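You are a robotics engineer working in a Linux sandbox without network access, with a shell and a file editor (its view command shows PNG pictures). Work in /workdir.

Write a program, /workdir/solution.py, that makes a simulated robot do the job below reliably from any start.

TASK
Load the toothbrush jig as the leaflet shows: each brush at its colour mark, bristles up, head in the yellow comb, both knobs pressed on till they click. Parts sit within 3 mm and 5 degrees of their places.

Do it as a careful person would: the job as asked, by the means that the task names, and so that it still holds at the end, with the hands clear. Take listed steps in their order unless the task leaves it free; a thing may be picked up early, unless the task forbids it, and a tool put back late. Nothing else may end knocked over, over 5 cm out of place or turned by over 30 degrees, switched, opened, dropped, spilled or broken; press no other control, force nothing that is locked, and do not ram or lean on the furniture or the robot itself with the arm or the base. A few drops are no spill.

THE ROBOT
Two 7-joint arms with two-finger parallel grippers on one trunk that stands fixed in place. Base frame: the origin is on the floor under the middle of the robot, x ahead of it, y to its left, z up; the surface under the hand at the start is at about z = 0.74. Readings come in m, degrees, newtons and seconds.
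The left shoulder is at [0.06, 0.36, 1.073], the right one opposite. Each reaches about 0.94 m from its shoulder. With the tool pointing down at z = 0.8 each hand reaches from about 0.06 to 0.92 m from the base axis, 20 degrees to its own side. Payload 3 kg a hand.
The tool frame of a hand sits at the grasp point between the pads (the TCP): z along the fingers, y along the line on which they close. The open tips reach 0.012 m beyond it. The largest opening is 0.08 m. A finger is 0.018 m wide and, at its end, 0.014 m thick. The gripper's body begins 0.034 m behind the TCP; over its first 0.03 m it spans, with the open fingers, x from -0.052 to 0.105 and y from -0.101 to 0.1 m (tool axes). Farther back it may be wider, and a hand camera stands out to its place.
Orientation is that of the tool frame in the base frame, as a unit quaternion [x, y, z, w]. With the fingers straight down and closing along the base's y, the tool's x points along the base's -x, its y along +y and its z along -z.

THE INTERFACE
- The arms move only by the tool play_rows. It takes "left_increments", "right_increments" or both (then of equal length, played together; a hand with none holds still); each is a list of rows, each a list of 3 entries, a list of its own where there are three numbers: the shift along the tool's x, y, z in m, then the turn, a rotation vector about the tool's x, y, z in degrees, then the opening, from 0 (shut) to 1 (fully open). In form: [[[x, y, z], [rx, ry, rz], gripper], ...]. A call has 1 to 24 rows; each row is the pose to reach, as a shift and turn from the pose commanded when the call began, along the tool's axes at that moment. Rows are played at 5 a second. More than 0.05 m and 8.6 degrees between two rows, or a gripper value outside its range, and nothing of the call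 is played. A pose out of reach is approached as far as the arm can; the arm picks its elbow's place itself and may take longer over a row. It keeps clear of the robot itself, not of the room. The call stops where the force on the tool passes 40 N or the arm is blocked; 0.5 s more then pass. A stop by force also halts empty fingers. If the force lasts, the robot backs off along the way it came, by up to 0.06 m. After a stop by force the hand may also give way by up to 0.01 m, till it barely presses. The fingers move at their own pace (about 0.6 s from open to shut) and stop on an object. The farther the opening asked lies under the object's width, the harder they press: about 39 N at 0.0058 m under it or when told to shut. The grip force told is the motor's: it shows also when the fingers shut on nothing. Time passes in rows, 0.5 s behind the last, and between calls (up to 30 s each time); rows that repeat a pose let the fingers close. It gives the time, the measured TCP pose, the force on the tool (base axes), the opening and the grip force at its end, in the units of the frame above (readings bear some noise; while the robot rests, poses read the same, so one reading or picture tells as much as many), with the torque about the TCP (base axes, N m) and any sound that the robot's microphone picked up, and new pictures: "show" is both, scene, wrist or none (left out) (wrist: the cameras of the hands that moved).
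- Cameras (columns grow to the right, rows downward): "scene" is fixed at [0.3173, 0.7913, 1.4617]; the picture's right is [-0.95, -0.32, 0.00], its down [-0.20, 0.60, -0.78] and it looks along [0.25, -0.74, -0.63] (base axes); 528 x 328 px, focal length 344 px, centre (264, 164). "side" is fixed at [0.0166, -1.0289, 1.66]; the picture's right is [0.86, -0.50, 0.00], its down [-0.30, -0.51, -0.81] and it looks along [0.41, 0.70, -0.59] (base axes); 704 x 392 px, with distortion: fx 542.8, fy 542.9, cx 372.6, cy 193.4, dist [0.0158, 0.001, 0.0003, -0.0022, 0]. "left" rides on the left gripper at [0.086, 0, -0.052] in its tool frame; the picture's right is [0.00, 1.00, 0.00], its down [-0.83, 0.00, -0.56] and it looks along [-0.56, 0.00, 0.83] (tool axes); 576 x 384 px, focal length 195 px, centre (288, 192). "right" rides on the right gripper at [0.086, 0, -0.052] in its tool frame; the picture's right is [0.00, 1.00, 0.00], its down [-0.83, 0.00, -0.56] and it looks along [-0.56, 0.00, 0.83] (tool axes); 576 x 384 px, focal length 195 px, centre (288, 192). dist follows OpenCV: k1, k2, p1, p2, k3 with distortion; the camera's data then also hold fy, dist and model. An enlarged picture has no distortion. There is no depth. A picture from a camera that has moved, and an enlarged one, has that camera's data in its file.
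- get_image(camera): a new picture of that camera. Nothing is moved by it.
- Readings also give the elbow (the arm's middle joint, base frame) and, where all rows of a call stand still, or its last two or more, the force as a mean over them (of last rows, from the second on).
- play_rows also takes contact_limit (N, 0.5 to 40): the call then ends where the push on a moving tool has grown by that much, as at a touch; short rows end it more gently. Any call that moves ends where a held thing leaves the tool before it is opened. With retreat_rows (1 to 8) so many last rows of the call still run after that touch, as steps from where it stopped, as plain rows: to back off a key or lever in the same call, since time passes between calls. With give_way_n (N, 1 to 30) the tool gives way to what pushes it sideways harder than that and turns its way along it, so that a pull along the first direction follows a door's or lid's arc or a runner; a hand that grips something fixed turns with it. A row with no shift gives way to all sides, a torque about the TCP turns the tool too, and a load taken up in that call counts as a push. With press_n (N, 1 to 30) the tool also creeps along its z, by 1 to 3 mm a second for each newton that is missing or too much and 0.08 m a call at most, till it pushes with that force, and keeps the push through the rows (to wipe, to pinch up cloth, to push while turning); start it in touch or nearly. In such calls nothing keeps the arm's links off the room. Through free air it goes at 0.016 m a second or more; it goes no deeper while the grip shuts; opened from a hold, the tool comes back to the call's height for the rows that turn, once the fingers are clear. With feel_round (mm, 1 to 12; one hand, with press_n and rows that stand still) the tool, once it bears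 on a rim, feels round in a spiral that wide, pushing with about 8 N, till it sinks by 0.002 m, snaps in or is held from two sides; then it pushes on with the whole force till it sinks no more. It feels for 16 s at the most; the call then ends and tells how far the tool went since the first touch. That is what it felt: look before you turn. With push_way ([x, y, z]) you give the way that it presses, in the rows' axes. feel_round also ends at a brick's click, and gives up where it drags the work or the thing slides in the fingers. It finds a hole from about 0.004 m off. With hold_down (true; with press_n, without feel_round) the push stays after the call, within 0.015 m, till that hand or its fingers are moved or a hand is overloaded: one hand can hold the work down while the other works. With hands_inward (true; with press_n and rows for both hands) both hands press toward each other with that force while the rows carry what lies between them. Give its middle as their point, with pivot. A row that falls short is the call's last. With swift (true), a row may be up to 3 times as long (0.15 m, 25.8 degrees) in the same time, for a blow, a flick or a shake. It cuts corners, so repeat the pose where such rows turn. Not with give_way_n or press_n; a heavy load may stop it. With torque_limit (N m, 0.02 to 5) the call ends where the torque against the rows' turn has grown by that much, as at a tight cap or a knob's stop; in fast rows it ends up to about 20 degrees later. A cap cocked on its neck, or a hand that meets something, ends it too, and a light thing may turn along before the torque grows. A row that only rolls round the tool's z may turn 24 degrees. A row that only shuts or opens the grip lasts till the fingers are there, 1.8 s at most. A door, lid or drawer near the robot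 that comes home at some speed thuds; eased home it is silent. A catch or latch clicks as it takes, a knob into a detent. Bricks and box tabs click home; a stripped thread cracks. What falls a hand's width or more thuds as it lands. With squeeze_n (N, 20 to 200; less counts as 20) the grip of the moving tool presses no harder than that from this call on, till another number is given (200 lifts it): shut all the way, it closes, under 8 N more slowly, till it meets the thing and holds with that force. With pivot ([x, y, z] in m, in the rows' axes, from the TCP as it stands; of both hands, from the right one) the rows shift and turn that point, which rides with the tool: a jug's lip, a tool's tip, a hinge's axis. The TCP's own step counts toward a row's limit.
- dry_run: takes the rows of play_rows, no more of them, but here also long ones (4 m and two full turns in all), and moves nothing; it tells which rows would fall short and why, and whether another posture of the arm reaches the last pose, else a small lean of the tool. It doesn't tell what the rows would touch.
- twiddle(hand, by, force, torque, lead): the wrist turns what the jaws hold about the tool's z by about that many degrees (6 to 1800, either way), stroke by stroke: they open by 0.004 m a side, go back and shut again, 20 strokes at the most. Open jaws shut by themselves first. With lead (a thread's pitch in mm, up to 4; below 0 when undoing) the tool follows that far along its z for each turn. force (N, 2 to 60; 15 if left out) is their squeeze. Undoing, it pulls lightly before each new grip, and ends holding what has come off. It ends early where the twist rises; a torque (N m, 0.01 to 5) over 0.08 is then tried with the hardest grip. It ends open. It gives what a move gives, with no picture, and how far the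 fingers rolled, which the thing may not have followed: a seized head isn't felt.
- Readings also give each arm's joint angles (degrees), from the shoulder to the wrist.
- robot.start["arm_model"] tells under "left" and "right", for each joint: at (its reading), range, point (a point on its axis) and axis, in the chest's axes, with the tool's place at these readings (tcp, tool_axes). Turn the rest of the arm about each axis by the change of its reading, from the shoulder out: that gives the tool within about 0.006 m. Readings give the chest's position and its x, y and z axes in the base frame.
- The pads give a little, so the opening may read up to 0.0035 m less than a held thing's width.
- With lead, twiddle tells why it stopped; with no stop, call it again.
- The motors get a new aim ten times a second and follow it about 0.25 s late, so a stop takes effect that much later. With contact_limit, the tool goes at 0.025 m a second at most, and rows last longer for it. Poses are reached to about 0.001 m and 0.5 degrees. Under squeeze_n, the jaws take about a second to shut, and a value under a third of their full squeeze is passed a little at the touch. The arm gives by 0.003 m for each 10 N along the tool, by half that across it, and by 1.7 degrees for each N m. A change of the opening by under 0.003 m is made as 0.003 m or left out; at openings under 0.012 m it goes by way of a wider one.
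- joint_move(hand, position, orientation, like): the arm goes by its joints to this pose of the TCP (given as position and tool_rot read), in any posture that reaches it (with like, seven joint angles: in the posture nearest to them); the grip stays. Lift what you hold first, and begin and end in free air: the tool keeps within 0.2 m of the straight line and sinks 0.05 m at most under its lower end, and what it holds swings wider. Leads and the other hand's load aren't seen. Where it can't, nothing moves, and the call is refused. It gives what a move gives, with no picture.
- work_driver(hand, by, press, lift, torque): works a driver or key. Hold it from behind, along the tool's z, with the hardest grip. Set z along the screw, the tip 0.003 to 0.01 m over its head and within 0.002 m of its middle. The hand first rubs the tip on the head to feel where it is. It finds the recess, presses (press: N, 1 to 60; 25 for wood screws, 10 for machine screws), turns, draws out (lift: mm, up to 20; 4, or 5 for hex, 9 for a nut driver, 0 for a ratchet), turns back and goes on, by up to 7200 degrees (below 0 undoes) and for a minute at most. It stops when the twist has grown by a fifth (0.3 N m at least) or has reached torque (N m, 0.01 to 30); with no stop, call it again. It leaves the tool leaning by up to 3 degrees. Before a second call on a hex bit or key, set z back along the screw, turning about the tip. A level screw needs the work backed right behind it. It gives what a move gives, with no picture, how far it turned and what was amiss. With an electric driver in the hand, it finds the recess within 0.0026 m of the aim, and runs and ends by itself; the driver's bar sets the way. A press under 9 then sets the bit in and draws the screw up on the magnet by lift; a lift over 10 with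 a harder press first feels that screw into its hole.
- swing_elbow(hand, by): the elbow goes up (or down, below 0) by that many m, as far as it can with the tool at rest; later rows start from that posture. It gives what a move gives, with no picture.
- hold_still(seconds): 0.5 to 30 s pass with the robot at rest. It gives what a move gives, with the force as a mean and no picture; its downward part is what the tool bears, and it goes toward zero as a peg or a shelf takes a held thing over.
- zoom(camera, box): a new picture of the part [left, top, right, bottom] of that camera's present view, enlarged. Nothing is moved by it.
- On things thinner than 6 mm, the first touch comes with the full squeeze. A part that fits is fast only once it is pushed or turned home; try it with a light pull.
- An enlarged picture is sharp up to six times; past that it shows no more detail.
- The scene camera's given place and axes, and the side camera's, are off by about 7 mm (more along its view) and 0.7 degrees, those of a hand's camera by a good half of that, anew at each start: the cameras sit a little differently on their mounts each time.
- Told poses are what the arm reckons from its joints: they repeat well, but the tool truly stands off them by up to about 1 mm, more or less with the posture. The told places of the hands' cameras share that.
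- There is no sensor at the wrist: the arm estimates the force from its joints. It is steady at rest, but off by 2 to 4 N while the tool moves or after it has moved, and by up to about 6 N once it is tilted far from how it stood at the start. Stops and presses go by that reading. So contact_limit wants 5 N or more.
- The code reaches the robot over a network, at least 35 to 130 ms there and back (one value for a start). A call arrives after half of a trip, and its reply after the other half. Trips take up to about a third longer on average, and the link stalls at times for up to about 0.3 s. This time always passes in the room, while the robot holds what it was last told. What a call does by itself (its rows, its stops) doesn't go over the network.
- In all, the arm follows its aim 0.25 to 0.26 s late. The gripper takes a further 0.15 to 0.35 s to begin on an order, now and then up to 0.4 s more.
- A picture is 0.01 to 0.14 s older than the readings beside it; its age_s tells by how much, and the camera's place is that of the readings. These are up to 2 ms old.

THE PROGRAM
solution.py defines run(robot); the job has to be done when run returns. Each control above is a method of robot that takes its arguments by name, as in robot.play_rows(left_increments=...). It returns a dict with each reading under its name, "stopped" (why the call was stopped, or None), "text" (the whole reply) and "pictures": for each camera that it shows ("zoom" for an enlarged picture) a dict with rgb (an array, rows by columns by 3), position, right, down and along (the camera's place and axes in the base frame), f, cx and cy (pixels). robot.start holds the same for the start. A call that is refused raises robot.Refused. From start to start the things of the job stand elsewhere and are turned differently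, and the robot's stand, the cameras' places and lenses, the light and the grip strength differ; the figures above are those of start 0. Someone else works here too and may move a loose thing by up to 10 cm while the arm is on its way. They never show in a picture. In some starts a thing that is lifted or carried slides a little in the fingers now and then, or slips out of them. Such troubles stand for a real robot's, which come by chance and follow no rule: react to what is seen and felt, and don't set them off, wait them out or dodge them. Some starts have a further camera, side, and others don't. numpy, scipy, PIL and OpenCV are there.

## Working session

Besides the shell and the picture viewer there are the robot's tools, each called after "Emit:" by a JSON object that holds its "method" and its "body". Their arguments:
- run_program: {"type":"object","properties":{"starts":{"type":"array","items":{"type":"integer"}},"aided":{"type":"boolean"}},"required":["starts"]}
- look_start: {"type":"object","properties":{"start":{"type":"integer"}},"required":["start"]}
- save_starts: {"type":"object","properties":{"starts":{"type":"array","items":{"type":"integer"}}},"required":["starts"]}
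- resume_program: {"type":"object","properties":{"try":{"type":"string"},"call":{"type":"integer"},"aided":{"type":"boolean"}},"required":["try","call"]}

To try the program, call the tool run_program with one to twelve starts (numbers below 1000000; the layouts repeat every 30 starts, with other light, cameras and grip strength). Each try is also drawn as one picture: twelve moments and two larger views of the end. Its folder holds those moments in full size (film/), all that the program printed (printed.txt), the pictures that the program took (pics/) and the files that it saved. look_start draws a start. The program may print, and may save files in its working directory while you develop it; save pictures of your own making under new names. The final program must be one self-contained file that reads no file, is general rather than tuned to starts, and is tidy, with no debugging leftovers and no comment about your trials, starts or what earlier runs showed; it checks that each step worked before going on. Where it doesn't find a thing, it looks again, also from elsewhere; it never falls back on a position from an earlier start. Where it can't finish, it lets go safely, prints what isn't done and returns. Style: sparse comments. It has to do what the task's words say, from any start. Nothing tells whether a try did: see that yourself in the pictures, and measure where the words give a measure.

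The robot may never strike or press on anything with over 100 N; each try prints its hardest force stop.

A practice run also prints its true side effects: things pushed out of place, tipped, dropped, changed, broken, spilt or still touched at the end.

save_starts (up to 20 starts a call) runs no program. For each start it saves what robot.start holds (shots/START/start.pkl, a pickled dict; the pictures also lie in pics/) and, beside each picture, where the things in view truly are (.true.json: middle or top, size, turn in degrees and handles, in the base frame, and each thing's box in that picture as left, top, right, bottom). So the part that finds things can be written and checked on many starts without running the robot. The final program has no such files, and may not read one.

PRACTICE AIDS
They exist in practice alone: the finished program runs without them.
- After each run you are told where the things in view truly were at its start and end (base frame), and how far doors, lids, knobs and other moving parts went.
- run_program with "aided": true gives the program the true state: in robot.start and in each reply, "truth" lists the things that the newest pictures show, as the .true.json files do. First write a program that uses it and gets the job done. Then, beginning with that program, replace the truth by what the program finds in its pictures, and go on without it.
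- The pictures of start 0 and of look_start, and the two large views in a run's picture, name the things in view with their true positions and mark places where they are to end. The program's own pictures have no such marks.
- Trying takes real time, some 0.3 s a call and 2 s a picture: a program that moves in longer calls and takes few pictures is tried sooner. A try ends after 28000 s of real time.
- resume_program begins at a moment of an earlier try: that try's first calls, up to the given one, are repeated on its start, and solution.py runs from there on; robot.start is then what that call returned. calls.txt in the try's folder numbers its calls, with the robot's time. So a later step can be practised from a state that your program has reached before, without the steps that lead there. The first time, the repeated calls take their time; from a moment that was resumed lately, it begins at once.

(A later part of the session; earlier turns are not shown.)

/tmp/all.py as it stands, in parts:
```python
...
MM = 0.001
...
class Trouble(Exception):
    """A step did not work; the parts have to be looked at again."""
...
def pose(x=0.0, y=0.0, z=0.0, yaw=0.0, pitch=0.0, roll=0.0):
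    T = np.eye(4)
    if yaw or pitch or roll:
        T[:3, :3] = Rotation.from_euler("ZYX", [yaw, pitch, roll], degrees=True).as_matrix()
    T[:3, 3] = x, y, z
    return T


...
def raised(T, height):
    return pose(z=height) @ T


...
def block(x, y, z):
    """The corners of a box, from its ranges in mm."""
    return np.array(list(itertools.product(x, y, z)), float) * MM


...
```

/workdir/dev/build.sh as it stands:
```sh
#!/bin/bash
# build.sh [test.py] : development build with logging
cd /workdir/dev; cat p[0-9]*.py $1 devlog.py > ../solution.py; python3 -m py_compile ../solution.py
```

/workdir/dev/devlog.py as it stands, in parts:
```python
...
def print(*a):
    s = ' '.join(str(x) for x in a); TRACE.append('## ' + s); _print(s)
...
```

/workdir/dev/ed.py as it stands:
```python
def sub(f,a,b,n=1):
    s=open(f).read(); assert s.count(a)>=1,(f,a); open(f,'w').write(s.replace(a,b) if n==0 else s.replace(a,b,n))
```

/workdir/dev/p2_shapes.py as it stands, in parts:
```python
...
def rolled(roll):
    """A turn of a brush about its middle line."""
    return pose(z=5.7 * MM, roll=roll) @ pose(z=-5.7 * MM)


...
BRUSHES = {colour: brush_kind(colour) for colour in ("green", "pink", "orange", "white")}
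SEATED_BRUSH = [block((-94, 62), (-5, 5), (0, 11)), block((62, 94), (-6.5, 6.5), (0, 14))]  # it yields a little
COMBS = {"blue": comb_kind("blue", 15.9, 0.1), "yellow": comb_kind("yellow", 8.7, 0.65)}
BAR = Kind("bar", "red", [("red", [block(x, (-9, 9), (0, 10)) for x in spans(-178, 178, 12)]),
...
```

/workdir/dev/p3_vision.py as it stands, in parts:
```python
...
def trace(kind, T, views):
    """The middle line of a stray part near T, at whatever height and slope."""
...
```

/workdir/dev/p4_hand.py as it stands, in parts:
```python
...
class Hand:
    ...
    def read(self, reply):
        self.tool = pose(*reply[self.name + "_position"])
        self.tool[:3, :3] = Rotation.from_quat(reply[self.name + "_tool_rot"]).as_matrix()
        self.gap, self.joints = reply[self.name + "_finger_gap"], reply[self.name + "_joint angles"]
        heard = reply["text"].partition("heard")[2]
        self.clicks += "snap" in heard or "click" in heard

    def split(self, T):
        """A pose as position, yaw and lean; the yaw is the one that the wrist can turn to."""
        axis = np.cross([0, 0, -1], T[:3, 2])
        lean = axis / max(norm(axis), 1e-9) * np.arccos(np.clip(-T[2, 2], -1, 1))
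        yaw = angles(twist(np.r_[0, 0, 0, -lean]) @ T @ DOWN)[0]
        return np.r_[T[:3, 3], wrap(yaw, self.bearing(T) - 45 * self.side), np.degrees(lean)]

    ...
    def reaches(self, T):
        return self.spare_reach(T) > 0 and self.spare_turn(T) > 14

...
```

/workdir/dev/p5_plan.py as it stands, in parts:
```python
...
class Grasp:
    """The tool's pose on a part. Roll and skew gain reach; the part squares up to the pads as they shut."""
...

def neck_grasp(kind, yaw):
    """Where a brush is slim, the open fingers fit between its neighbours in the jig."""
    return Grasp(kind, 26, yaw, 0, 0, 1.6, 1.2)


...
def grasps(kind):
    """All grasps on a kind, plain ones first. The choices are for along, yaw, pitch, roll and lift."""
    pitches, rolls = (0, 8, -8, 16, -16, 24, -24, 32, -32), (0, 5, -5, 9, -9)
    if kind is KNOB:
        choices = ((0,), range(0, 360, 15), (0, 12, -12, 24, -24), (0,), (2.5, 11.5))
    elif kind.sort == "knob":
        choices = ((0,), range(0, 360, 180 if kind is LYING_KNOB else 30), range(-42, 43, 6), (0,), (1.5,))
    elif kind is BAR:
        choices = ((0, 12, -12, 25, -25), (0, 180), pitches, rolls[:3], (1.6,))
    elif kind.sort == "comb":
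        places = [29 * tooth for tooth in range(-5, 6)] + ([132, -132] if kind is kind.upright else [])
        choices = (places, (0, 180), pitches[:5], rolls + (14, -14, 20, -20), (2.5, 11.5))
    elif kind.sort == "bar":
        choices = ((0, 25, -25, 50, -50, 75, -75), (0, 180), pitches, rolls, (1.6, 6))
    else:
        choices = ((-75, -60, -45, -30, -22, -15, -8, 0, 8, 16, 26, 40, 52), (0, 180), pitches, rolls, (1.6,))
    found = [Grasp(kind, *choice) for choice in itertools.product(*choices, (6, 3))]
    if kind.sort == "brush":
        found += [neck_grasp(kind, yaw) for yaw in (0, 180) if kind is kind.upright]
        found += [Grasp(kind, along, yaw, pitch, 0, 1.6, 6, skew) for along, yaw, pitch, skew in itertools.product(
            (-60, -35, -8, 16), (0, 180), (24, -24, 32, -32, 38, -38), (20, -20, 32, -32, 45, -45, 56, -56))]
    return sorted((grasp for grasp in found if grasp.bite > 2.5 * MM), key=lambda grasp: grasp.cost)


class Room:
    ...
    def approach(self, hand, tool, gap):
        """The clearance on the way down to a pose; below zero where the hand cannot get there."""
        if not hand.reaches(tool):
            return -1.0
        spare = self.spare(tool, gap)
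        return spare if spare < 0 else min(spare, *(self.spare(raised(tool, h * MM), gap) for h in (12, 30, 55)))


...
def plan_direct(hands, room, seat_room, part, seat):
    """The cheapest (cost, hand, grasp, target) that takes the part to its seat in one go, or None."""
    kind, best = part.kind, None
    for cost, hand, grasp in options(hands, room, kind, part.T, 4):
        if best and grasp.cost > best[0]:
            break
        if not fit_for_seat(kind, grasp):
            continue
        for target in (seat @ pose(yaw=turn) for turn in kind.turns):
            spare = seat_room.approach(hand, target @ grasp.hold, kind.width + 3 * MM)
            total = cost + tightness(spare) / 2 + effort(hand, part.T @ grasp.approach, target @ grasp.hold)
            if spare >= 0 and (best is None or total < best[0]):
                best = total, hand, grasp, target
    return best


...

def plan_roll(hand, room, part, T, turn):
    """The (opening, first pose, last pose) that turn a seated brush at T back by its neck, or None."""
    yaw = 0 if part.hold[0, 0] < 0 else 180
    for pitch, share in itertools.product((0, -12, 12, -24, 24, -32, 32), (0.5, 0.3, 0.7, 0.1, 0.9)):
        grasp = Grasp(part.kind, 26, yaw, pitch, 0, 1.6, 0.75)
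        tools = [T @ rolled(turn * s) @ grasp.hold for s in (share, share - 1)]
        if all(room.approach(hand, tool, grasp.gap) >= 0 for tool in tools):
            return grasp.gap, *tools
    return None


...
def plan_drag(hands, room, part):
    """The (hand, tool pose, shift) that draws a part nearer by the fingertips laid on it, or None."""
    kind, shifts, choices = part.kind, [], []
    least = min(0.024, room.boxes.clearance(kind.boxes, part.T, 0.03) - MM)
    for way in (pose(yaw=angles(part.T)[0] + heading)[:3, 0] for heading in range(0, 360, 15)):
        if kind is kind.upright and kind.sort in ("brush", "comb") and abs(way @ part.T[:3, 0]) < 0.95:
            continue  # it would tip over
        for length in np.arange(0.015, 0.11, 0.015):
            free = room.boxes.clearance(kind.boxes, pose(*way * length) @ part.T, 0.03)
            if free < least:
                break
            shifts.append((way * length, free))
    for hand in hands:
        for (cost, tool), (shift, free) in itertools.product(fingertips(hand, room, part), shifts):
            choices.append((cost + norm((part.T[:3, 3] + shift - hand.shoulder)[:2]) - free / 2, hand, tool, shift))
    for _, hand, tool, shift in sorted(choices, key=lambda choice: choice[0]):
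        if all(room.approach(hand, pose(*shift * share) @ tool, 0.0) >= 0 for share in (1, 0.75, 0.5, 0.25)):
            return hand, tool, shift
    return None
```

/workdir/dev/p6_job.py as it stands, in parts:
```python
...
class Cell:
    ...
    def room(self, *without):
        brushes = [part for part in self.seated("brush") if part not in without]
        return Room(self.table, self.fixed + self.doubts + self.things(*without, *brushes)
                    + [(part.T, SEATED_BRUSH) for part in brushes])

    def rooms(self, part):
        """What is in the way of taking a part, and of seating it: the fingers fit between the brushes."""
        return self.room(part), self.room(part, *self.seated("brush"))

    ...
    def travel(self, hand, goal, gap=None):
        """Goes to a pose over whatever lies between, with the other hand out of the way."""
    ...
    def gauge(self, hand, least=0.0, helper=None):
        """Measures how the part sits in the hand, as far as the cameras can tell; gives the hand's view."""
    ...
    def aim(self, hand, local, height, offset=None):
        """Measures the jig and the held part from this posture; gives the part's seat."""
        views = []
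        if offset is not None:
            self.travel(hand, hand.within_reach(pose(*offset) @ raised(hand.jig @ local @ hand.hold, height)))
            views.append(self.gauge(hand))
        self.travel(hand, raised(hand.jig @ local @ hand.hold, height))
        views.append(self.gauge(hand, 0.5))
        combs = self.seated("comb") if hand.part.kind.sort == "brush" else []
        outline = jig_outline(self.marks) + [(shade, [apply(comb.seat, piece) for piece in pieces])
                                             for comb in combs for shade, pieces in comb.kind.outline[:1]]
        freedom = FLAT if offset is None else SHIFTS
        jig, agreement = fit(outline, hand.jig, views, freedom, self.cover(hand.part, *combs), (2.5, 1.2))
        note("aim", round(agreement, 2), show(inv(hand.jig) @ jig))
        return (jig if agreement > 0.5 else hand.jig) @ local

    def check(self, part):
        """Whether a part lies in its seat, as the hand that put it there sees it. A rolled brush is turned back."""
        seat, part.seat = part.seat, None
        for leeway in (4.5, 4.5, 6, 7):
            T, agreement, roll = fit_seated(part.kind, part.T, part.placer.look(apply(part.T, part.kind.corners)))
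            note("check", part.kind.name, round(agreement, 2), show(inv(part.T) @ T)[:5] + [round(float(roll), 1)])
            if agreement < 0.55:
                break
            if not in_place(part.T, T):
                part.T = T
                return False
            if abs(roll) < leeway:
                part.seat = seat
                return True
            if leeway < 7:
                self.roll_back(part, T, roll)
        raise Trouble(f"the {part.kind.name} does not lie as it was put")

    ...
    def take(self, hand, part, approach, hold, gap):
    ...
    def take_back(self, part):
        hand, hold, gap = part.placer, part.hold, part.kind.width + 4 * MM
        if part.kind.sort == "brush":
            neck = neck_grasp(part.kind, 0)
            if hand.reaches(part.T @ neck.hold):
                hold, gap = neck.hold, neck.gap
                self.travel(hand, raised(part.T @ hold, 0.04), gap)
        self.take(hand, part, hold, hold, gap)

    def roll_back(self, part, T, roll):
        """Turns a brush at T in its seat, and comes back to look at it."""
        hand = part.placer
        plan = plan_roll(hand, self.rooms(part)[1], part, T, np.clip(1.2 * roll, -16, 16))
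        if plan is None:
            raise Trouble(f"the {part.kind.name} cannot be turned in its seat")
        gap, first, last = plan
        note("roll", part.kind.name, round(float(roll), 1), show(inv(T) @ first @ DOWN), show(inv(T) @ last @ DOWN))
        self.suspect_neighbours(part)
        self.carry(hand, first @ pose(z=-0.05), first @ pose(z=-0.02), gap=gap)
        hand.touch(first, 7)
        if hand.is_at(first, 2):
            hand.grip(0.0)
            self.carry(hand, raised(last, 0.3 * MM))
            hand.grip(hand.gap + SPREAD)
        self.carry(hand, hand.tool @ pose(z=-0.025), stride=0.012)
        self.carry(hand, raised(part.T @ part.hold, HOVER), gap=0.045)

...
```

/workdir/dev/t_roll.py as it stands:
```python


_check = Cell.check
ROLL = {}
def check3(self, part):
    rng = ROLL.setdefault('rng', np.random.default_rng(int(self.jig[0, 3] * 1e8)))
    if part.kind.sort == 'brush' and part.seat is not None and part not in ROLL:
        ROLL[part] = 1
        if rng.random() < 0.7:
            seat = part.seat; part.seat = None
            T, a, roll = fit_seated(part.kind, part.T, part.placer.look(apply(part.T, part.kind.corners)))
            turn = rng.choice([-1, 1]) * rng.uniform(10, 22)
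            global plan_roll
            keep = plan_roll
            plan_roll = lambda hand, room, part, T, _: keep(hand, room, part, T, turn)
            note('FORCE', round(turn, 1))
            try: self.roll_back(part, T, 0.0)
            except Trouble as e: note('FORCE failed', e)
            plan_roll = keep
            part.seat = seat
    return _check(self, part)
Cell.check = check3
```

```bash
cd /workdir/runs; python3 - <<'EOF'
import glob,re,ast
for r in sorted(glob.glob('0[34]*/trace.txt')):
    L=[l for l in open(r).read().split('\n') if l.startswith('#')]
    for i,l in enumerate(L):
        w=l.split()
        if w[1]=='gauge':
            v=ast.literal_eval(re.findall(r'\[[-\d., e]+\]',l)[0])
            if (abs(v[4])>2.5 or abs(v[2])>3 or abs(v[0])>3.5):
                nxt=[x for x in L[i+1:i+9] if x.split()[1] in('check','Looking','sight','rummage','direct')][:1]
                print(r[:12],w[2],w[3],w[4],[round(x,1) for x in v],'->',nxt[0][2:80] if nxt else '')
EOF
```

```text
032_start15/ pink brush 0.82 [-0.7, -0.2, 4.7, 0.2, -4.5, -0.0] ->  direct pink brush right -8 0 0 0.025
032_start22/ pink brush 0.69 [1.4, 0.1, 4.2, 0.6, -5.5, -0.0] ->  rummage [(0.89, [774.0, -264.47, 748.18, 90.0]), (0.83, [762.0, -272.47, 775.
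033_start46/ yellow comb 0.85 [1.9, -0.3, -4.2, 0.1, -1.1, -0.0] ->  direct yellow comb right 0 0 0 0.026
034_start49/ yellow comb 0.87 [1.1, 0.1, -6.0, -0.1, -1.8, 0.0] ->  direct yellow comb right 0 0 0 0.026
034_start49/ pink brush 0.47 [-7.4, 0.2, 2.2, 0.9, 1.5, -0.0] ->  check pink brush 0.92 [-0.36, 0.38, 0.0, 0.0, -0.0, 0.0]
034_start49/ pink brush 0.89 [6.8, -0.4, -5.7, -0.8, -0.6, 0.0] ->  check pink brush 0.92 [-0.36, 0.38, 0.0, 0.0, -0.0, 0.0]
034_start50/ yellow comb 0.92 [-1.2, 0.3, -4.5, -0.1, -1.6, 0.0] ->  direct yellow comb right 0 0 0 0.026
034_start56/ pink brush 0.85 [-2.9, 0.3, -6.0, 0.0, 13.0, -0.0] ->  check pink brush 0.91 [0.49, 0.71, 0.0, 0.49, -0.0, 0.0]
035_start60/ orange brush 0.88 [-2.2, -0.4, 3.1, -0.5, 1.0, -0.0] ->  rummage [(0.99, [498.0, -96.89, 747.71, 92.0]), (0.91, [488.0, -104.89, 774.7
035_start60/ orange brush 0.55 [-4.1, -0.1, 0.0, -0.6, -0.0, 0.0] ->  rummage [(0.99, [498.0, -96.89, 747.71, 92.0]), (0.91, [488.0, -104.89, 774.7
035_start61/ blue comb 0.85 [-10.7, 0.1, -14.4, -1.9, -1.7, -0.0] -> 
035_start61/ green brush 0.75 [-11.2, 0.2, -0.1, -0.1, 1.5, -0.0] ->  rummage [(0.82, [460.0, 139.3, 748.72, 60.0]), (0.73, [446.0, 133.3, 775.72, 
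035_start63/ green brush 0.87 [1.6, -0.1, 0.5, -0.1, -4.3, 0.0] ->  check green brush 0.85 [-1.43, -0.03, 0.0, 0.3, -0.0, 0.0]
035_start65/ green brush 0.91 [10.9, -0.1, -5.1, 0.5, -3.1, -0.0] ->  rummage [(0.98, [536.0, 169.71, 748.01, 28.0]), (0.88, [516.0, 165.71, 775.01
035_start65/ green brush 0.88 [1.5, -0.3, -10.4, -2.0, -8.5, 0.5] -> 
036_start62/ white brush 0.79 [0.5, -1.5, 9.3, 3.2, 18.0, 0.9] ->  Looking again: the right hand did not get the white brush.
036_start62/ white brush 0.74 [-3.1, -1.2, 6.4, 1.0, -2.0, -0.0] ->  Looking again: something lies under the white brush.
036_start62/ white brush 0.81 [1.5, 0.2, 5.5, -1.0, 8.1, 0.9] ->  Looking again: something lies under the white brush.
036_start62/ white brush 0.73 [3.1, 1.8, -18.1, -2.6, 2.1, -0.1] -> 
036_start62/ white brush 0.82 [-2.0, -0.4, -2.0, 1.7, 9.0, 0.2] ->  rummage [(1.56, [498.0, -4.5, 748.4, 88.0]), (1.38, [486.0, -10.5, 775.4, 88.
036_start62/ white brush 0.79 [0.2, 1.3, -5.8, -0.6, -3.4, -0.1] ->  rummage [(1.56, [498.0, -4.5, 748.4, 88.0]), (1.38, [486.0, -10.5, 775.4, 88.
036_start62/ white brush 0.83 [2.8, -3.8, -1.1, -2.2, -5.3, 0.3] ->  rummage [(1.56, [498.0, -4.5, 748.4, 88.0]), (1.38, [486.0, -10.5, 775.4, 88.
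036_start62/ pink brush 0.97 [3.0, 0.3, -4.2, 0.6, -2.0, -0.0] ->  rummage [(0.99, [782.0, -262.5, 748.4, 120.0]), (0.9, [772.0, -266.5, 775.4, 
036_start62/ pink brush 0.92 [-1.8, 0.9, -0.0, -0.2, 4.2, 0.0] ->  rummage [(0.88, [496.0, 21.5, 748.4, 90.0]), (0.79, [484.0, 13.5, 775.4, 90.0
036_start64/ yellow comb 0.99 [-3.7, 0.6, 0.6, -0.4, 2.0, -0.0] ->  rummage [(0.95, [422.0, 194.32, 747.84, 90.0]), (0.95, [408.0, 186.32, 774.84
036_start64/ yellow comb 1.0 [-0.1, -0.6, 3.0, 0.2, 1.1, 0.0] ->  rummage [(0.98, [454.0, 68.32, 774.84, 90.0]), (0.92, [460.0, 78.32, 747.84, 
036_start64/ white brush 0.67 [0.3, -0.5, 11.2, -0.2, -6.5, 0.1] ->  rummage [(1.5, [624.0, 406.81, 747.84, 2.0]), (1.43, [610.0, 408.81, 774.84, 
036_start64/ white brush 0.81 [-1.5, -0.0, -7.4, -0.0, 6.2, 0.0] ->  rummage [(1.5, [624.0, 406.81, 747.84, 2.0]), (1.43, [610.0, 408.81, 774.84, 
036_start66/ blue comb 0.84 [1.0, 0.9, -12.2, -0.4, -4.5, 0.0] ->  rummage [(0.96, [462.0, -69.7, 748.06, 120.0]), (0.94, [454.0, -75.7, 775.06,
036_start66/ blue comb 0.97 [2.1, -0.6, -14.4, 0.4, -5.5, 0.0] ->  rummage [(0.96, [462.0, -69.7, 748.06, 120.0]), (0.94, [454.0, -75.7, 775.06,
036_start66/ green brush 0.82 [0.1, -0.7, -9.2, -0.4, -1.1, 0.0] ->  rummage [(0.8, [498.0, 75.82, 748.06, 90.0]), (0.75, [486.0, 85.82, 775.06, 8
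036_start66/ white brush 0.81 [-0.6, -0.2, -7.6, 0.3, 12.5, 0.0] ->  check white brush 0.87 [-0.21, 0.54, 0.0, 0.26, -0.0, 0.0]
036_start67/ white brush 0.67 [-8.5, -2.3, 9.8, 4.8, 15.3, 1.2] ->  rummage [(1.56, [584.0, 199.26, 747.89, 28.0]), (1.36, [566.0, 195.26, 774.89
036_start67/ white brush 0.74 [0.1, -0.5, 4.0, 0.5, 2.9, 0.0] ->  rummage [(1.56, [584.0, 199.26, 747.89, 28.0]), (1.36, [566.0, 195.26, 774.89
036_start67/ white brush 0.78 [-3.1, -0.8, 2.7, 2.6, 10.7, 0.3] ->  Looking again: the right hand did not get the white brush.
036_start67/ white brush 0.73 [-2.7, 0.7, -4.7, 0.5, 3.0, 0.0] ->  rummage [(1.55, [500.0, -6.74, 747.89, 90.0]), (1.39, [488.0, -2.74, 774.89, 
036_start67/ white brush 0.76 [-1.9, -0.5, 4.5, 1.6, 7.1, 0.2] ->  rummage [(1.55, [500.0, -6.74, 747.89, 90.0]), (1.39, [488.0, -2.74, 774.89, 
036_start67/ white brush 0.83 [7.4, -0.4, -1.9, 0.3, -3.0, -0.0] ->  rummage [(1.57, [498.0, -25.74, 747.89, 88.0]), (1.4, [488.0, -21.74, 774.89,
036_start67/ white brush 0.73 [-0.5, 1.8, 7.9, -4.3, 16.2, -1.0] ->  Looking again: the left hand did not get the white brush.
036_start67/ white brush 0.8 [0.5, 1.4, 11.6, -1.7, 9.5, -1.5] ->  Looking again: the left hand did not get the white brush.
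036_start67/ white brush 0.74 [1.4, -2.6, -12.5, 4.8, -9.8, 0.3] -> 
036_start67/ white brush 0.75 [-0.7, 1.6, 5.9, -3.9, 15.0, -1.0] ->  Looking again: the left hand did not get the white brush.
036_start67/ white brush 0.77 [-0.6, 1.7, 7.0, -4.0, 15.6, -1.0] ->  Looking again: the left hand did not get the white brush.
036_start67/ white brush 0.79 [1.9, -3.0, -14.5, 3.6, 2.2, 0.1] -> 
036_start67/ white brush 0.73 [-3.0, 1.3, 5.6, -3.0, 14.6, -0.7] ->  Looking again: the right hand did not get the white brush.
036_start67/ white brush 0.71 [-1.8, 0.6, 1.2, -2.7, 10.4, -0.4] ->  Looking again: the left hand did not get the white brush.
036_start67/ white brush 0.73 [0.6, 2.1, 8.9, -2.8, 9.8, -1.6] -> 
036_start67/ white brush 0.72 [-2.1, -0.1, -2.2, -1.6, 6.6, -0.2] ->  Looking again: the left hand did not get the white brush.
036_start67/ white brush 0.78 [0.3, 1.9, 10.4, -2.1, 9.1, -0.4] ->  Looking again: the left hand did not get the white brush.
036_start67/ white brush 0.7 [0.6, 2.8, 12.0, -4.9, 9.2, -2.1] -> 
036_start67/ white brush 0.76 [0.2, -2.6, -1.3, 6.1, 7.0, -0.2] -> 
036_start69/ white brush 0.65 [4.1, -1.5, -4.0, 0.9, -5.4, -0.1] ->  direct white brush left -8 0 0 0.025
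036_start69/ white brush 0.62 [-9.1, -0.4, -1.7, 0.3, -0.5, -0.0] ->  direct white brush left -8 0 0 0.025
036_start69/ orange brush 0.86 [-5.0, 0.4, 1.9, 0.4, 3.7, 0.0] ->  rummage [(1.0, [538.0, -200.33, 748.21, 2.0]), (0.91, [534.0, -200.33, 775.21
036_start69/ orange brush 0.82 [-2.4, 0.7, -7.5, 0.3, 12.1, 0.2] ->  rummage [(1.0, [538.0, -200.33, 748.21, 2.0]), (0.91, [534.0, -200.33, 775.21
036_start69/ orange brush 0.94 [-1.8, 0.5, -0.1, -0.2, 4.2, 0.0] ->  Looking again: the orange brush slipped out of the fingers.
036_start69/ orange brush 0.86 [11.4, 1.1, -3.0, 0.3, -0.3, 0.0] ->  rummage [(0.88, [496.0, -0.33, 748.21, 92.0]), (0.83, [484.0, -4.33, 775.21, 
036_start69/ orange brush 0.79 [-8.7, -2.2, 0.0, 1.6, -0.0, -0.0] ->  rummage [(0.88, [496.0, -0.33, 748.21, 92.0]), (0.83, [484.0, -4.33, 775.21, 
036_start71/ yellow comb 0.99 [-0.4, 0.1, -5.5, -0.1, -1.8, 0.0] ->  rummage [(0.99, [494.0, 0.61, 775.35, 90.0]), (0.9, [502.0, -9.39, 748.35, 90
036_start71/ yellow comb 0.72 [5.0, -1.4, -20.7, -0.1, -1.2, 0.0] ->  Looking again: the yellow comb slipped out of the fingers.
036_start71/ white brush 0.81 [-1.9, 0.1, -5.4, -0.1, 14.8, 0.0] ->  check white brush 0.85 [0.56, -0.02, 0.0, -0.02, -0.0, 0.0]
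036_start71/ white brush 0.46 [5.3, 0.2, 0.0, 0.2, -0.0, 0.0] ->  rummage [(1.48, [502.0, -8.94, 748.35, 88.0]), (1.33, [488.0, -12.94, 775.35,
036_start71/ white brush 0.66 [-1.1, -1.7, 18.9, -0.9, -15.6, 0.3] ->  rummage [(1.48, [502.0, -8.94, 748.35, 88.0]), (1.33, [488.0, -12.94, 775.35,
036_start71/ white brush 0.8 [-3.8, 1.6, -13.7, 1.4, 9.3, 0.1] ->  rummage [(1.48, [502.0, -8.94, 748.35, 88.0]), (1.33, [488.0, -12.94, 775.35,
036_start71/ white brush 0.72 [-2.4, 1.6, 7.3, -3.6, 16.8, -1.0] ->  Looking again: the right hand did not get the white brush.
036_start71/ white brush 0.71 [-1.2, -1.2, -3.2, 0.0, 0.5, 0.0] ->  rummage [(1.47, [502.0, -44.94, 748.35, 88.0]), (1.33, [488.0, -42.94, 775.35
036_start71/ white brush 0.7 [-2.5, 1.6, -2.5, -2.4, 6.3, -0.3] ->  rummage [(1.47, [502.0, -44.94, 748.35, 88.0]), (1.33, [488.0, -42.94, 775.35
036_start71/ white brush 0.8 [4.3, 2.5, -1.9, 0.8, -4.2, -0.1] ->  rummage [(1.47, [502.0, -44.94, 748.35, 88.0]), (1.33, [488.0, -42.94, 775.35
037_start62/ green brush 0.88 [11.7, -0.9, -3.6, -0.6, -0.9, -0.0] ->  rummage [(0.99, [500.0, 3.48, 747.92, 88.0]), (0.89, [488.0, -6.52, 774.92, 8
037_start66/ yellow comb 0.79 [1.8, 0.2, -3.3, -0.1, -0.2, -0.0] ->  direct yellow comb left 0 0 0 0.026
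037_start66/ yellow comb 0.92 [-2.5, 0.1, -5.2, -0.1, -1.4, -0.0] ->  rummage [(0.99, [416.0, 174.29, 775.15, 90.0]), (0.9, [424.0, 162.29, 748.15,
037_start66/ yellow comb 0.93 [0.6, 0.9, -4.3, 0.4, 0.3, -0.0] ->  rummage [(0.92, [502.0, 48.29, 748.15, 90.0]), (0.95, [490.0, 44.29, 775.15, 
037_start66/ green brush 0.72 [-0.2, -0.2, -6.1, -0.3, 11.2, -0.0] ->  check green brush 0.88 [0.41, 0.49, 0.0, 0.09, -0.0, 0.0]
037_start66/ white brush 0.64 [-6.9, -1.3, 0.9, -0.9, 4.4, -0.0] ->  Looking again: something lies under the white brush.
037_start66/ white brush 0.85 [-4.2, 0.7, 2.5, 0.5, 0.6, -0.0] ->  Looking again: something lies under the white brush.
037_start67/ blue comb 0.86 [0.1, 0.1, -4.4, -0.4, -0.2, 0.0] ->  check blue comb 0.91 [-0.05, -0.38, 0.0, 0.01, -0.0, 0.0]
037_start67/ white brush 0.73 [-2.9, -0.4, 5.4, -0.5, 0.5, 0.0] ->  rummage [(1.6, [496.0, -171.64, 748.34, 92.0]), (1.42, [486.0, -179.64, 775.3
037_start67/ white brush 0.81 [0.1, -0.0, -5.2, -0.3, 6.8, -0.1] ->  rummage [(1.48, [504.0, -53.64, 748.34, 92.0]), (1.32, [490.0, -47.64, 775.34
037_start67/ pink brush 0.72 [10.9, -1.2, 15.7, -1.1, -12.9, 0.1] ->  rummage [(0.84, [656.0, 220.36, 748.34, 2.0]), (0.77, [652.0, 220.36, 775.34,
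037_start69/ yellow comb 0.89 [-0.5, 0.2, -7.0, -0.2, -3.8, -0.0] ->  direct yellow comb left 0 0 0 0.026
037_start69/ green brush 0.84 [-0.4, 0.7, -6.4, -0.6, 2.4, -0.0] ->  rummage [(0.86, [498.0, 73.66, 747.98, 90.0]), (0.79, [486.0, 83.66, 774.98, 
037_start69/ white brush 0.65 [5.8, -1.1, -4.0, 0.7, -5.4, -0.1] ->  direct white brush left -8 0 0 0.025
037_start69/ white brush 0.72 [-6.4, 0.5, -8.5, -0.3, -3.7, 0.0] ->  direct white brush left -8 0 0 0.025
037_start69/ orange brush 0.59 [-7.2, -0.1, 0.0, -0.5, 0.0, 0.0] ->  rummage [(1.0, [540.0, -202.34, 747.98, 2.0]), (0.91, [534.0, -200.34, 774.98
037_start70/ pink brush 0.81 [-0.6, 0.3, -8.0, 0.2, 14.2, 0.1] ->  check pink brush 0.9 [0.77, -0.17, 0.0, -0.19, -0.0, 0.0]
037_start70/ white brush 0.86 [3.4, -0.7, -5.7, -0.2, -3.8, 0.0] ->  rummage [(1.46, [504.0, -51.34, 748.08, 90.0]), (1.32, [490.0, -49.34, 775.08
037_start70/ white brush 0.78 [0.7, 1.2, 10.1, 0.4, 2.4, 0.0] ->  rummage [(1.46, [504.0, -51.34, 748.08, 90.0]), (1.32, [490.0, -49.34, 775.08
038_start66/ yellow comb 0.81 [2.0, -0.0, -4.0, -0.0, -0.5, 0.0] ->  direct yellow comb left 0 0 0 0.026
038_start69/ white brush 0.66 [7.2, 2.2, -7.4, -1.3, -7.7, 0.2] ->  direct white brush left -8 0 0 0.025
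038_start69/ white brush 0.73 [0.8, 0.5, -2.8, -0.0, 4.1, -0.0] ->  rummage [(1.24, [460.0, 113.7, 747.93, 60.0]), (1.11, [446.0, 109.7, 774.93, 
038_start70/ yellow comb 0.87 [1.6, -0.2, -12.9, -0.1, -1.9, -0.0] ->  check yellow comb 0.89 [0.07, -0.09, 0.0, 0.19, -0.0, 0.0]
038_start70/ white brush 0.78 [1.0, -0.4, -4.3, 0.6, -5.2, -0.1] ->  rummage [(1.55, [502.0, -8.33, 747.8, 88.0]), (1.38, [490.0, -4.33, 774.8, 88
038_start70/ red bar 0.99 [0.0, -0.2, -5.1, 0.2, -1.0, -0.0] ->  check red bar 0.97 [0.0, -0.26, 0.0, 0.15, -0.0, 0.0]
038_start73/ white brush 0.87 [-1.6, -0.1, 2.6, 0.1, 3.6, 0.0] ->  check white brush 0.86 [-0.77, 0.58, 0.0, -0.35, -0.0, 0.0]
038_start75/ pink brush 0.5 [4.2, -0.5, -2.0, 0.5, 0.8, 0.0] ->  rummage [(0.9, [494.0, -30.53, 748.35, 90.0]), (0.82, [482.0, -38.53, 775.35,
038_start75/ pink brush 0.79 [-0.4, -0.6, 6.1, -1.2, -1.6, -0.0] ->  rummage [(0.9, [494.0, -30.53, 748.35, 90.0]), (0.82, [482.0, -38.53, 775.35,
038_start75/ pink brush 0.86 [-8.5, -0.4, 3.2, 0.7, 1.1, -0.0] ->  rummage [(0.9, [494.0, -30.53, 748.35, 90.0]), (0.82, [482.0, -38.53, 775.35,
038_start76/ yellow comb 0.89 [0.8, 0.1, -3.6, -0.1, -1.2, 0.0] ->  direct yellow comb right 0 0 0 0.026
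038_start76/ white brush 0.79 [1.6, -0.1, -2.4, 0.2, -3.4, -0.0] ->  rummage [(1.58, [656.0, 278.04, 748.13, 118.0]), (1.38, [642.0, 282.04, 775.1
039_start78/ white brush 0.76 [-0.0, -0.4, -0.8, 0.2, 2.6, 0.0] ->  check white brush 0.81 [-0.01, 0.04, 0.0, 0.43, -0.0, 0.0]
039_start78/ white brush 0.66 [-0.8, 0.3, 5.1, 0.3, 2.6, 0.0] ->  Looking again: something lies under the white brush.
039_start78/ white brush 0.76 [5.5, 1.0, -0.6, 0.7, -3.4, -0.0] ->  rummage [(1.61, [496.0, -46.46, 747.33, 88.0]), (1.41, [486.0, -40.46, 774.33
039_start78/ white brush 0.81 [-0.1, 0.3, -3.8, 0.5, 1.0, 0.0] ->  rummage [(1.5, [498.0, -52.46, 747.33, 88.0]), (1.33, [488.0, -56.46, 774.33,
039_start78/ pink brush 0.87 [-2.2, -0.3, 0.6, -0.4, 2.9, -0.0] ->  rummage [(0.87, [540.0, -289.46, 747.33, 150.0]), (0.79, [534.0, -291.46, 774
039_start80/ yellow comb 0.83 [3.7, -0.2, 0.0, -0.1, -0.0, 0.0] ->  Looking again: the yellow comb slipped out of the fingers.
039_start81/ white brush 0.74 [3.8, -0.6, 0.0, 1.2, 0.0, -0.0] ->  rummage [(1.48, [500.0, 110.18, 748.13, 90.0]), (1.33, [488.0, 110.18, 775.13
039_start82/ pink brush 0.97 [3.7, 1.0, -3.7, -1.6, -2.0, 0.0] ->  rummage [(0.99, [578.0, -224.14, 747.7, 150.0]), (0.89, [562.0, -220.14, 774.
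039_start82/ red bar 1.0 [0.0, 0.2, 5.0, 0.1, 2.0, 0.0] ->  direct red bar left 0 0 0 0.03
039_start83/ blue comb 0.74 [0.9, 0.1, 3.4, -0.2, -0.2, 0.0] ->  rummage [(0.95, [418.0, -55.98, 748.25, 120.0]), (0.95, [410.0, -57.98, 775.2
039_start83/ green brush 0.86 [1.2, 0.1, -0.9, -0.5, -5.1, 0.0] ->  Looking again: the green brush did not go in.
039_start83/ pink brush 0.8 [-4.5, -1.3, 0.0, -0.8, -0.0, 0.0] ->  rummage [(0.85, [788.0, -368.49, 748.25, 150.0]), (0.77, [776.0, -368.49, 775
039_start83/ pink brush 0.77 [-2.4, 0.6, 4.9, 0.3, 2.8, 0.0] ->  rummage [(0.85, [788.0, -368.49, 748.25, 150.0]), (0.77, [776.0, -368.49, 775
039_start83/ white brush 0.78 [-2.1, -0.4, 3.9, 0.4, 3.2, 0.0] ->  check white brush 0.87 [1.88, -0.06, -2.86, 0.55, -3.32, -0.01]
039_start83/ white brush 0.8 [-1.5, 0.0, 2.4, -0.6, 3.7, -0.1] ->  check white brush 0.94 [1.53, -0.21, -2.7, 0.24, -2.61, -0.0]
039_start83/ pink brush 0.81 [-1.1, -0.9, -9.6, -0.5, 11.0, -0.1] ->  check pink brush 0.91 [0.18, 0.23, 0.0, -0.6, -0.0, 0.0]
040_start84/ yellow comb 0.75 [-1.8, -2.2, -7.5, -1.0, 3.0, -0.0] ->  rummage [(0.93, [498.0, 8.17, 748.16, 92.0]), (0.96, [486.0, 8.17, 775.16, 92
040_start84/ yellow comb 0.88 [0.7, -1.6, -6.8, -0.7, 4.9, 0.0] ->  rummage [(0.93, [498.0, 8.17, 748.16, 92.0]), (0.96, [486.0, 8.17, 775.16, 92
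040_start84/ white brush 0.84 [-8.6, 0.8, 0.0, -2.3, -0.0, -0.0] ->  rummage [(1.55, [740.0, 366.74, 748.16, 92.0]), (1.38, [730.0, 370.74, 775.16
040_start84/ white brush 0.81 [-2.4, -0.1, 4.3, 0.1, 1.9, 0.0] ->  check white brush 0.95 [1.93, -0.16, -2.39, 0.13, -3.19, -0.0]
040_start84/ orange brush 0.88 [3.8, -0.1, -2.8, -0.3, 1.4, -0.0] ->  rummage [(0.88, [542.0, -164.26, 748.16, 150.0]), (0.81, [522.0, -160.26, 775
040_start85/ white brush 0.86 [1.0, -1.4, -3.8, -1.1, -5.9, 0.1] ->  rummage [(1.56, [498.0, 6.55, 747.58, 88.0]), (1.39, [486.0, 0.55, 774.58, 88
040_start86/ yellow comb 0.88 [2.4, 0.4, -10.4, -0.1, -4.1, 0.0] ->  direct yellow comb left 0 0 0 0.026
040_start86/ green brush 0.85 [-0.8, -0.2, -2.2, 0.5, 2.8, 0.0] ->  check green brush 0.91 [0.7, 0.24, 0.0, -0.03, -0.0, 0.0]
040_start86/ green brush 0.64 [5.1, 1.3, 0.0, 0.7, -0.0, 0.0] ->  rummage [(0.98, [500.0, 41.42, 748.3, 88.0]), (0.89, [488.0, 49.42, 775.3, 88
040_start86/ green brush 0.85 [7.1, -0.7, -3.2, -0.4, -1.0, -0.0] ->  rummage [(0.98, [500.0, 41.42, 748.3, 88.0]), (0.89, [488.0, 49.42, 775.3, 88
040_start86/ white brush 0.83 [-1.6, -0.1, -5.7, -0.2, 14.3, -0.0] ->  check white brush 0.94 [0.43, 0.87, 0.0, -0.36, -0.0, 0.0]
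040_start86/ red bar 0.82 [0.1, 0.3, -17.8, 4.6, 0.0, -0.0] ->  Looking again: the left hand was stopped on its way.
040_start86/ red bar 0.92 [0.0, 5.8, -24.2, -4.4, 0.1, -0.0] ->  Looking again: the left hand was stopped on its way.
040_start86/ red bar 0.92 [-0.1, -5.5, -6.4, 0.6, 2.4, -0.0] ->  Looking again: the red bar slipped out of the fingers.
040_start86/ white brush 0.79 [-2.0, 0.3, 4.2, -0.3, -0.4, -0.0] ->  check white brush 0.94 [3.35, 0.36, -3.52, -0.33, -3.2, 0.01]
040_start87/ white brush 0.82 [-2.0, -0.3, 4.1, 0.4, -0.1, 0.0] ->  check white brush 0.97 [3.18, -0.17, -2.81, -0.39, -3.38, 0.01]
040_start87/ white brush 0.83 [-2.1, -0.1, 4.0, 0.1, 1.5, -0.0] ->  check white brush 0.89 [0.76, -0.62, 0.0, -0.06, -0.0, 0.0]
040_start87/ red bar 0.99 [5.8, -1.7, -27.8, 0.4, -4.1, 0.0] ->  rummage [(0.95, [766.0, -285.96, 749.07, 0.0]), (0.95, [746.0, -287.96, 776.0
040_start87/ white brush 0.86 [-1.6, -0.2, 3.4, 0.2, 0.6, -0.0] ->  check white brush 0.88 [0.33, 0.47, 0.0, -0.11, -0.0, 0.0]
040_start87/ red bar 0.99 [0.0, -0.5, -7.1, -0.1, 0.8, -0.0] ->  check red bar 0.96 [-0.0, -0.11, 0.0, -0.07, -0.0, 0.0]
040_start88/ pink brush 0.89 [-5.1, -0.3, 5.3, 0.1, 1.2, 0.0] ->  rummage [(1.0, [500.0, 104.33, 748.35, 88.0]), (0.91, [490.0, 110.33, 775.35,
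040_start88/ pink brush 0.64 [7.0, -0.7, -4.3, -0.4, -1.9, -0.0] ->  rummage [(0.99, [502.0, 82.33, 748.35, 88.0]), (0.9, [492.0, 76.33, 775.35, 9
040_start88/ pink brush 0.81 [6.4, 0.5, -0.0, 0.6, -0.0, -0.0] ->  rummage [(0.99, [502.0, 82.33, 748.35, 88.0]), (0.9, [492.0, 76.33, 775.35, 9
040_start88/ red bar 0.97 [-5.4, -1.0, 0.0, 0.1, 0.0, 0.0] ->  rummage [(1.0, [504.0, 155.83, 748.35, 90.0]), (0.93, [492.0, 163.83, 775.35,
040_start88/ red bar 0.99 [-6.1, 0.1, -0.0, 0.0, 0.0, 0.0] ->  rummage [(1.0, [504.0, 155.83, 748.35, 90.0]), (0.93, [492.0, 163.83, 775.35,
040_start88/ pink brush 0.6 [5.4, -0.6, -0.0, 0.4, -0.0, 0.0] ->  check pink brush 0.71 [-0.7, 0.21, 0.0, 0.09, -0.0, 0.0]
040_start88/ white brush 0.85 [-2.3, 0.1, 4.7, -0.3, 2.5, -0.0] ->  check white brush 0.9 [0.03, -0.15, 0.0, 0.27, -0.0, 0.0]
040_start89/ yellow comb 0.78 [-3.7, 0.1, -1.9, -0.1, 0.8, 0.0] ->  Looking again: the yellow comb slipped out of the fingers.
040_start89/ green brush 0.79 [0.5, -0.1, 1.1, -0.0, -4.5, -0.0] ->  check green brush 0.87 [0.22, -0.15, 2.44, 0.03, -4.24, -0.0]
040_start89/ green brush 0.78 [4.9, -0.4, -5.2, 0.2, -1.0, -0.0] -> 
040_start89/ green brush 0.79 [0.7, -0.2, 0.7, -0.5, -5.2, 0.0] ->  Looking again: the green brush did not go in.
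040_start89/ green brush 0.87 [0.9, -0.1, 2.1, 0.5, -6.0, -0.0] -> 
040_start89/ green brush 0.77 [0.3, -0.0, 1.3, -0.1, -5.0, -0.0] ->  check green brush 0.86 [0.72, -0.45, 2.49, 0.37, -4.15, -0.0]
040_start89/ green brush 0.8 [0.6, -0.2, 0.8, -0.4, -5.0, -0.0] ->  check green brush 0.86 [0.56, -0.46, 2.69, -0.22, -4.08, -0.0]
040_start89/ green brush 0.74 [1.1, -0.1, -1.6, 0.2, -6.2, -0.0] ->  Looking again: the green brush did not go in.
040_start89/ green brush 0.97 [19.7, -1.5, -10.3, -0.3, -4.2, -0.0] ->  rummage [(0.98, [452.0, 192.65, 748.4, 120.0]), (0.89, [442.0, 188.65, 775.4,
040_start89/ green brush 0.99 [-1.3, 0.0, -2.2, 0.3, -3.0, -0.0] ->  Looking again: the green brush slipped out of the fingers.
040_start89/ green brush 0.76 [2.7, -0.4, -3.4, -0.2, -5.7, -0.0] ->  Looking again: the green brush did not go in.
040_start89/ green brush 0.82 [4.1, -0.3, -5.7, -0.2, 2.9, 0.0] -> 
040_start89/ pink brush 0.91 [0.0, -0.3, -2.8, 0.6, -3.1, -0.0] ->  rummage [(0.98, [784.0, -218.35, 748.4, 60.0]), (0.89, [768.0, -226.35, 775.4
040_start89/ orange brush 0.86 [-0.3, -0.8, -6.7, -0.2, 14.0, -0.1] ->  Looking again: the orange brush did not go in.
040_start89/ orange brush 0.81 [-0.2, 0.8, -1.2, -0.0, 3.1, -0.0] ->  Looking again: the orange brush did not go in.
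040_start89/ orange brush 0.79 [-1.3, -0.6, -0.9, -0.4, 3.8, -0.0] ->  check green brush 0.9 [-0.36, 0.73, 0.0, -0.5, -0.0, 0.0]
040_start89/ green brush 0.83 [6.8, -0.0, -7.4, -0.9, 6.3, -0.2] ->  check green brush 0.89 [-3.4, -0.04, 0.0, 0.14, -0.0, 0.0]
040_start89/ green brush 0.74 [-1.9, 0.1, 3.4, -0.1, 0.2, -0.0] ->  check green brush 0.91 [-1.05, 0.01, 0.0, -0.49, -0.0, 0.0]
042_start103 green brush 0.83 [-3.7, 0.4, 2.2, -0.1, -6.6, -0.0] ->  check green brush 0.9 [-0.57, -0.23, 0.0, 0.46, -0.0, 0.0]
042_start103 green brush 0.91 [0.7, -0.4, -2.1, 0.5, -6.2, -0.0] ->  check green brush 0.9 [-0.57, -0.23, 0.0, 0.46, -0.0, 0.0]
048_start101 yellow comb 0.93 [-2.1, 0.1, -3.2, 0.2, 1.4, 0.0] ->  direct yellow comb right 0 0 0 0.026
048_start103 yellow comb 0.83 [2.2, 0.2, -4.0, 0.1, 1.9, 0.0] ->  direct yellow comb left 0 0 0 0.026
048_start103 white brush 0.78 [-1.1, -0.1, -1.2, -0.5, 2.8, -0.0] ->  check white brush 0.81 [0.9, 0.09, -0.0, 0.46, -0.0, -0.5]
048_start104 white brush 0.74 [-3.7, -0.5, -6.9, 2.0, -15.6, -0.6] ->  check white brush 0.77 [6.97, -1.52, 3.04, -0.84, -2.73, 0.4]
```

```bash
cd /workdir/dev; python3 - <<'EOF'
from ed import sub
f='p5_plan.py'
sub(f,'''def neck_grasp(kind, yaw):
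    """Where a brush is slim, the open fingers fit between its neighbours in the jig."""
    return Grasp(kind, 26, yaw, 0, 0, 1.6, 1.2)
''','''def neck_grasp(kind, along, yaw, pitch=0):
    """Where a brush is slim, the open fingers fit between its neighbours in the jig."""
    grasp = Grasp(kind, along, yaw, pitch, 0, 1.6, 0.75)
    grasp.cost = 2.4 - along / 40
    return grasp
''')
sub(f,'found += [neck_grasp(kind, yaw) for yaw in (0, 180) if kind is kind.upright]','found += [neck_grasp(kind, along, yaw) for along in NECK for yaw in (0, 180) if kind is kind.upright]')
sub(f,'''def plan_roll(hand, room, part, T, turn):
    """The (opening, first pose, last pose) that turn a seated brush at T back by its neck, or None."""
    yaw = 0 if part.hold[0, 0] < 0 else 180
    for pitch, share in itertools.product((0, -12, 12, -24, 24, -32, 32), (0.5, 0.3, 0.7, 0.1, 0.9)):
        grasp = Grasp(part.kind, 26, yaw, pitch, 0, 1.6, 0.75)
        tools = [T @ rolled(turn * s) @ grasp.hold for s in (share, share - 1)]
        if all(room.approach(hand, tool, grasp.gap) >= 0 for tool in tools):
            return grasp.gap, *tools
    return None
''','''def plan_neck(hand, room, kind, T, yaw, turn=0.0):
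    """The (grasp, first pose, last pose) that take a brush in the jig by its neck and roll it back, or None."""
    for along, pitch, share in itertools.product(NECK, (0, -12, 12, -24, 24), (0.5, 0.3, 0.7, 0.1, 0.9)):
        grasp = neck_grasp(kind, along, yaw, pitch)
        tools = [T @ rolled(turn * s) @ grasp.hold for s in (share, share - 1)]
        if all(room.approach(hand, tool, grasp.gap) >= 0 for tool in tools):
            return grasp, *tools
    raise Trouble(f"the {kind.name} cannot be reached in its seat")
'''.replace(', or None."""','."""'))
sub(f,'''        if all(room.approach(hand, pose(*shift * share) @ tool, 0.0) >= 0 for share in (1, 0.75, 0.5, 0.25)):''',
'''        sunk = raised(tool, -3 * MM)
        if all(room.approach(hand, pose(*shift * share) @ sunk, 0.0) >= 0 for share in (1, 0.75, 0.5, 0.25)):''')
f='p2_shapes.py'
sub(f,'''SEATED_BRUSH = [block((-94, 62), (-5, 5), (0, 11)), block((62, 94), (-6.5, 6.5), (0, 14))]  # it yields a little
''','''SEATED_BRUSH = [block((-94, 8), (-5, 5), (0, 11)), block((8, 62), (-4, 4), (0, 11)),
                block((62, 94), (-6.5, 6.5), (0, 14))]  # it yields a little
NECK = (26, 19)
''')
f='p6_job.py'
sub(f,'''        hand, hold, gap = part.placer, part.hold, part.kind.width + 4 * MM
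        if part.kind.sort == "brush":
            neck = neck_grasp(part.kind, 0)
            if hand.reaches(part.T @ neck.hold):
                hold, gap = neck.hold, neck.gap
                self.travel(hand, raised(part.T @ hold, 0.04), gap)
        self.take(hand, part, hold, hold, gap)
''','''        hand, hold, gap = part.placer, part.hold, part.kind.width + 4 * MM
        if part.kind.sort == "brush":
            grasp, tool, _ = plan_neck(hand, self.rooms(part)[1], part.kind, part.T, 0)
            hold, gap = grasp.hold, grasp.gap
            self.travel(hand, raised(tool, 0.04), gap)
        self.take(hand, part, hold, hold, gap)
''')
sub(f,'''        hand = part.placer
        plan = plan_roll(hand, self.rooms(part)[1], part, T, np.clip(1.2 * roll, -16, 16))
        if plan is None:
            raise Trouble(f"the {part.kind.name} cannot be turned in its seat")
        gap, first, last = plan
''','''        hand, yaw, turn = part.placer, 0 if part.hold[0, 0] < 0 else 180, np.clip(1.4 * roll, -16, 16)
        grasp, first, last = plan_neck(hand, self.rooms(part)[1], part.kind, T, yaw, turn)
''')
sub(f,'first @ pose(z=-0.02), gap=gap)','first @ pose(z=-0.02), gap=grasp.gap)')
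sub(f,'for leeway in (4.5, 4.5, 6, 7):','for leeway in (3.3, 4.5, 5.5, 6.5):')
sub(f,'if leeway < 7:','if leeway < 6:')
sub(f,'''        views.append(self.gauge(hand, 0.5))
''','''        views.append(self.gauge(hand, 0.5))
        if hand.hold[2, 2] > -np.cos(np.radians(36)):
            raise Trouble(f"the {hand.part.kind.name} has swung round in the fingers")
''')
s=open('t_roll.py').read()
s=s.replace('plan_roll = lambda hand, room, part, T, _: keep(hand, room, part, T, turn)','plan_roll = lambda *a: keep(*a[:5], turn)').replace('plan_roll','plan_neck')
open('t_roll.py','w').write(s)
EOF
sed -n '/^def plan_drag/,$p' p5_plan.py; grep -n "neck_grasp" p*.py
```

```text
def plan_drag(hands, room, part):
    """The (hand, tool pose, shift) that draws a part nearer by the fingertips laid on it, or None."""
    kind, shifts, choices = part.kind, [], []
    least = min(0.024, room.boxes.clearance(kind.boxes, part.T, 0.03) - MM)
    for way in (pose(yaw=angles(part.T)[0] + heading)[:3, 0] for heading in range(0, 360, 15)):
        if kind is kind.upright and kind.sort in ("brush", "comb") and abs(way @ part.T[:3, 0]) < 0.95:
            continue  # it would tip over
        for length in np.arange(0.015, 0.11, 0.015):
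            free = room.boxes.clearance(kind.boxes, pose(*way * length) @ part.T, 0.03)
            if free < least:
                break
            shifts.append((way * length, free))
    for hand in hands:
        for (cost, tool), (shift, free) in itertools.product(fingertips(hand, room, part), shifts):
            choices.append((cost + norm((part.T[:3, 3] + shift - hand.shoulder)[:2]) - free / 2, hand, tool, shift))
    for _, hand, tool, shift in sorted(choices, key=lambda choice: choice[0]):
        sunk = raised(tool, -3 * MM)
        if all(room.approach(hand, pose(*shift * share) @ sunk, 0.0) >= 0 for share in (1, 0.75, 0.5, 0.25)):
            return hand, tool, shift
    return None


p5_plan.py:39:def neck_grasp(kind, along, yaw, pitch=0):
p5_plan.py:65:        found += [neck_grasp(kind, along, yaw) for along in NECK for yaw in (0, 180) if kind is kind.upright]
p5_plan.py:214:        grasp = neck_grasp(kind, along, yaw, pitch)
```

```bash
cd /workdir/runs; grep -H "^#  drag" 03[3-9]*/trace.txt 04*/trace.txt | cut -c1-150 | awk -F'[ /]' '{print $1,$5,$6}' | sort | uniq -c | awk '{printf "%s:%s %s x%s; ",$2,$3,$4,$1}'; cd ../dev; ./build.sh "t_truth.py t_roll.py"
```

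```text
033_start30:red bar x2; 033_start33:red bar x1; 033_start34:red bar x2; 033_start41:red bar x1; 033_start42:red bar x1; 033_start43:red bar x2; 033_start44:red bar x1; 033_start46:red bar x2; 034_start35:red bar x1; 034_start47:red bar x2; 034_start49:red bar x1; 034_start50:red bar x2; 034_start53:red bar x1; 034_start56:red bar x2; 034_start57:red bar x1; 034_start59:red bar x2; 035_start60:red bar x2; 035_start60:yellow comb x1; 035_start61:red bar x1; 035_start62:brass knob x3; 035_start62:red bar x3; 035_start63:red bar x1; 035_start65:red bar x1; 036_start62:red bar x2; 036_start64:red bar x2; 036_start64:yellow comb x1; 036_start66:red bar x2; 036_start67:yellow comb x1; 036_start68:red bar x2; 036_start69:red bar x2; 036_start70:red bar x1; 036_start71:red bar x1; 037_start62:red bar x2; 037_start66:yellow comb x1; 037_start67:red bar x1; 037_start67:yellow comb x1; 037_start70:red bar x1; 037_start70:yellow comb x2; 037_start71:red bar x1; 037_start71:yellow comb x1; 037_start72:red bar x1; 037_start73:green brush x2; 038_start66:red bar x2; 038_start69:red bar x1; 038_start70:blue comb x2; 038_start70:brass knob x2; 038_start70:red bar x1; 038_start73:red bar x2; 038_start73:yellow comb x1; 038_start74:red bar x1; 038_start75:red bar x2; 038_start75:yellow comb x1; 038_start76:red bar x2; 038_start76:yellow comb x2; 038_start77:red bar x2; 039_start78:red bar x2; 039_start81:red bar x2; 039_start82:red bar x1; 039_start83:red bar x1; 039_start83:yellow comb x1; 040_start84:red bar x1; 040_start84:yellow comb x1; 040_start85:red bar x2; 040_start85:yellow comb x1; 040_start86:green brush x18; 040_start86:red bar x3; 040_start87:red bar x1; 040_start87:yellow comb x1; 040_start88:red bar x1; 040_start89:red bar x1; 042_start103:red bar x2; 042_start110:red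 bar x2; 042_start110:yellow comb x3; 048_start101:red bar x1; 048_start103:red bar x2; 048_start104:red bar x1; 048_start104:white brush x3; 048_start106:red bar x2; 
```

```bash
cd /workdir/dev; python3 - <<'EOF'
from ed import sub
sub('p5_plan.py','sunk = raised(tool, -3 * MM)','sunk = raised(tool, -np.clip(part.T[2, 3] - room.table - MM, 0, 3 * MM))')
EOF
./build.sh "t_truth.py t_roll.py"
```

```text
(no output)
```

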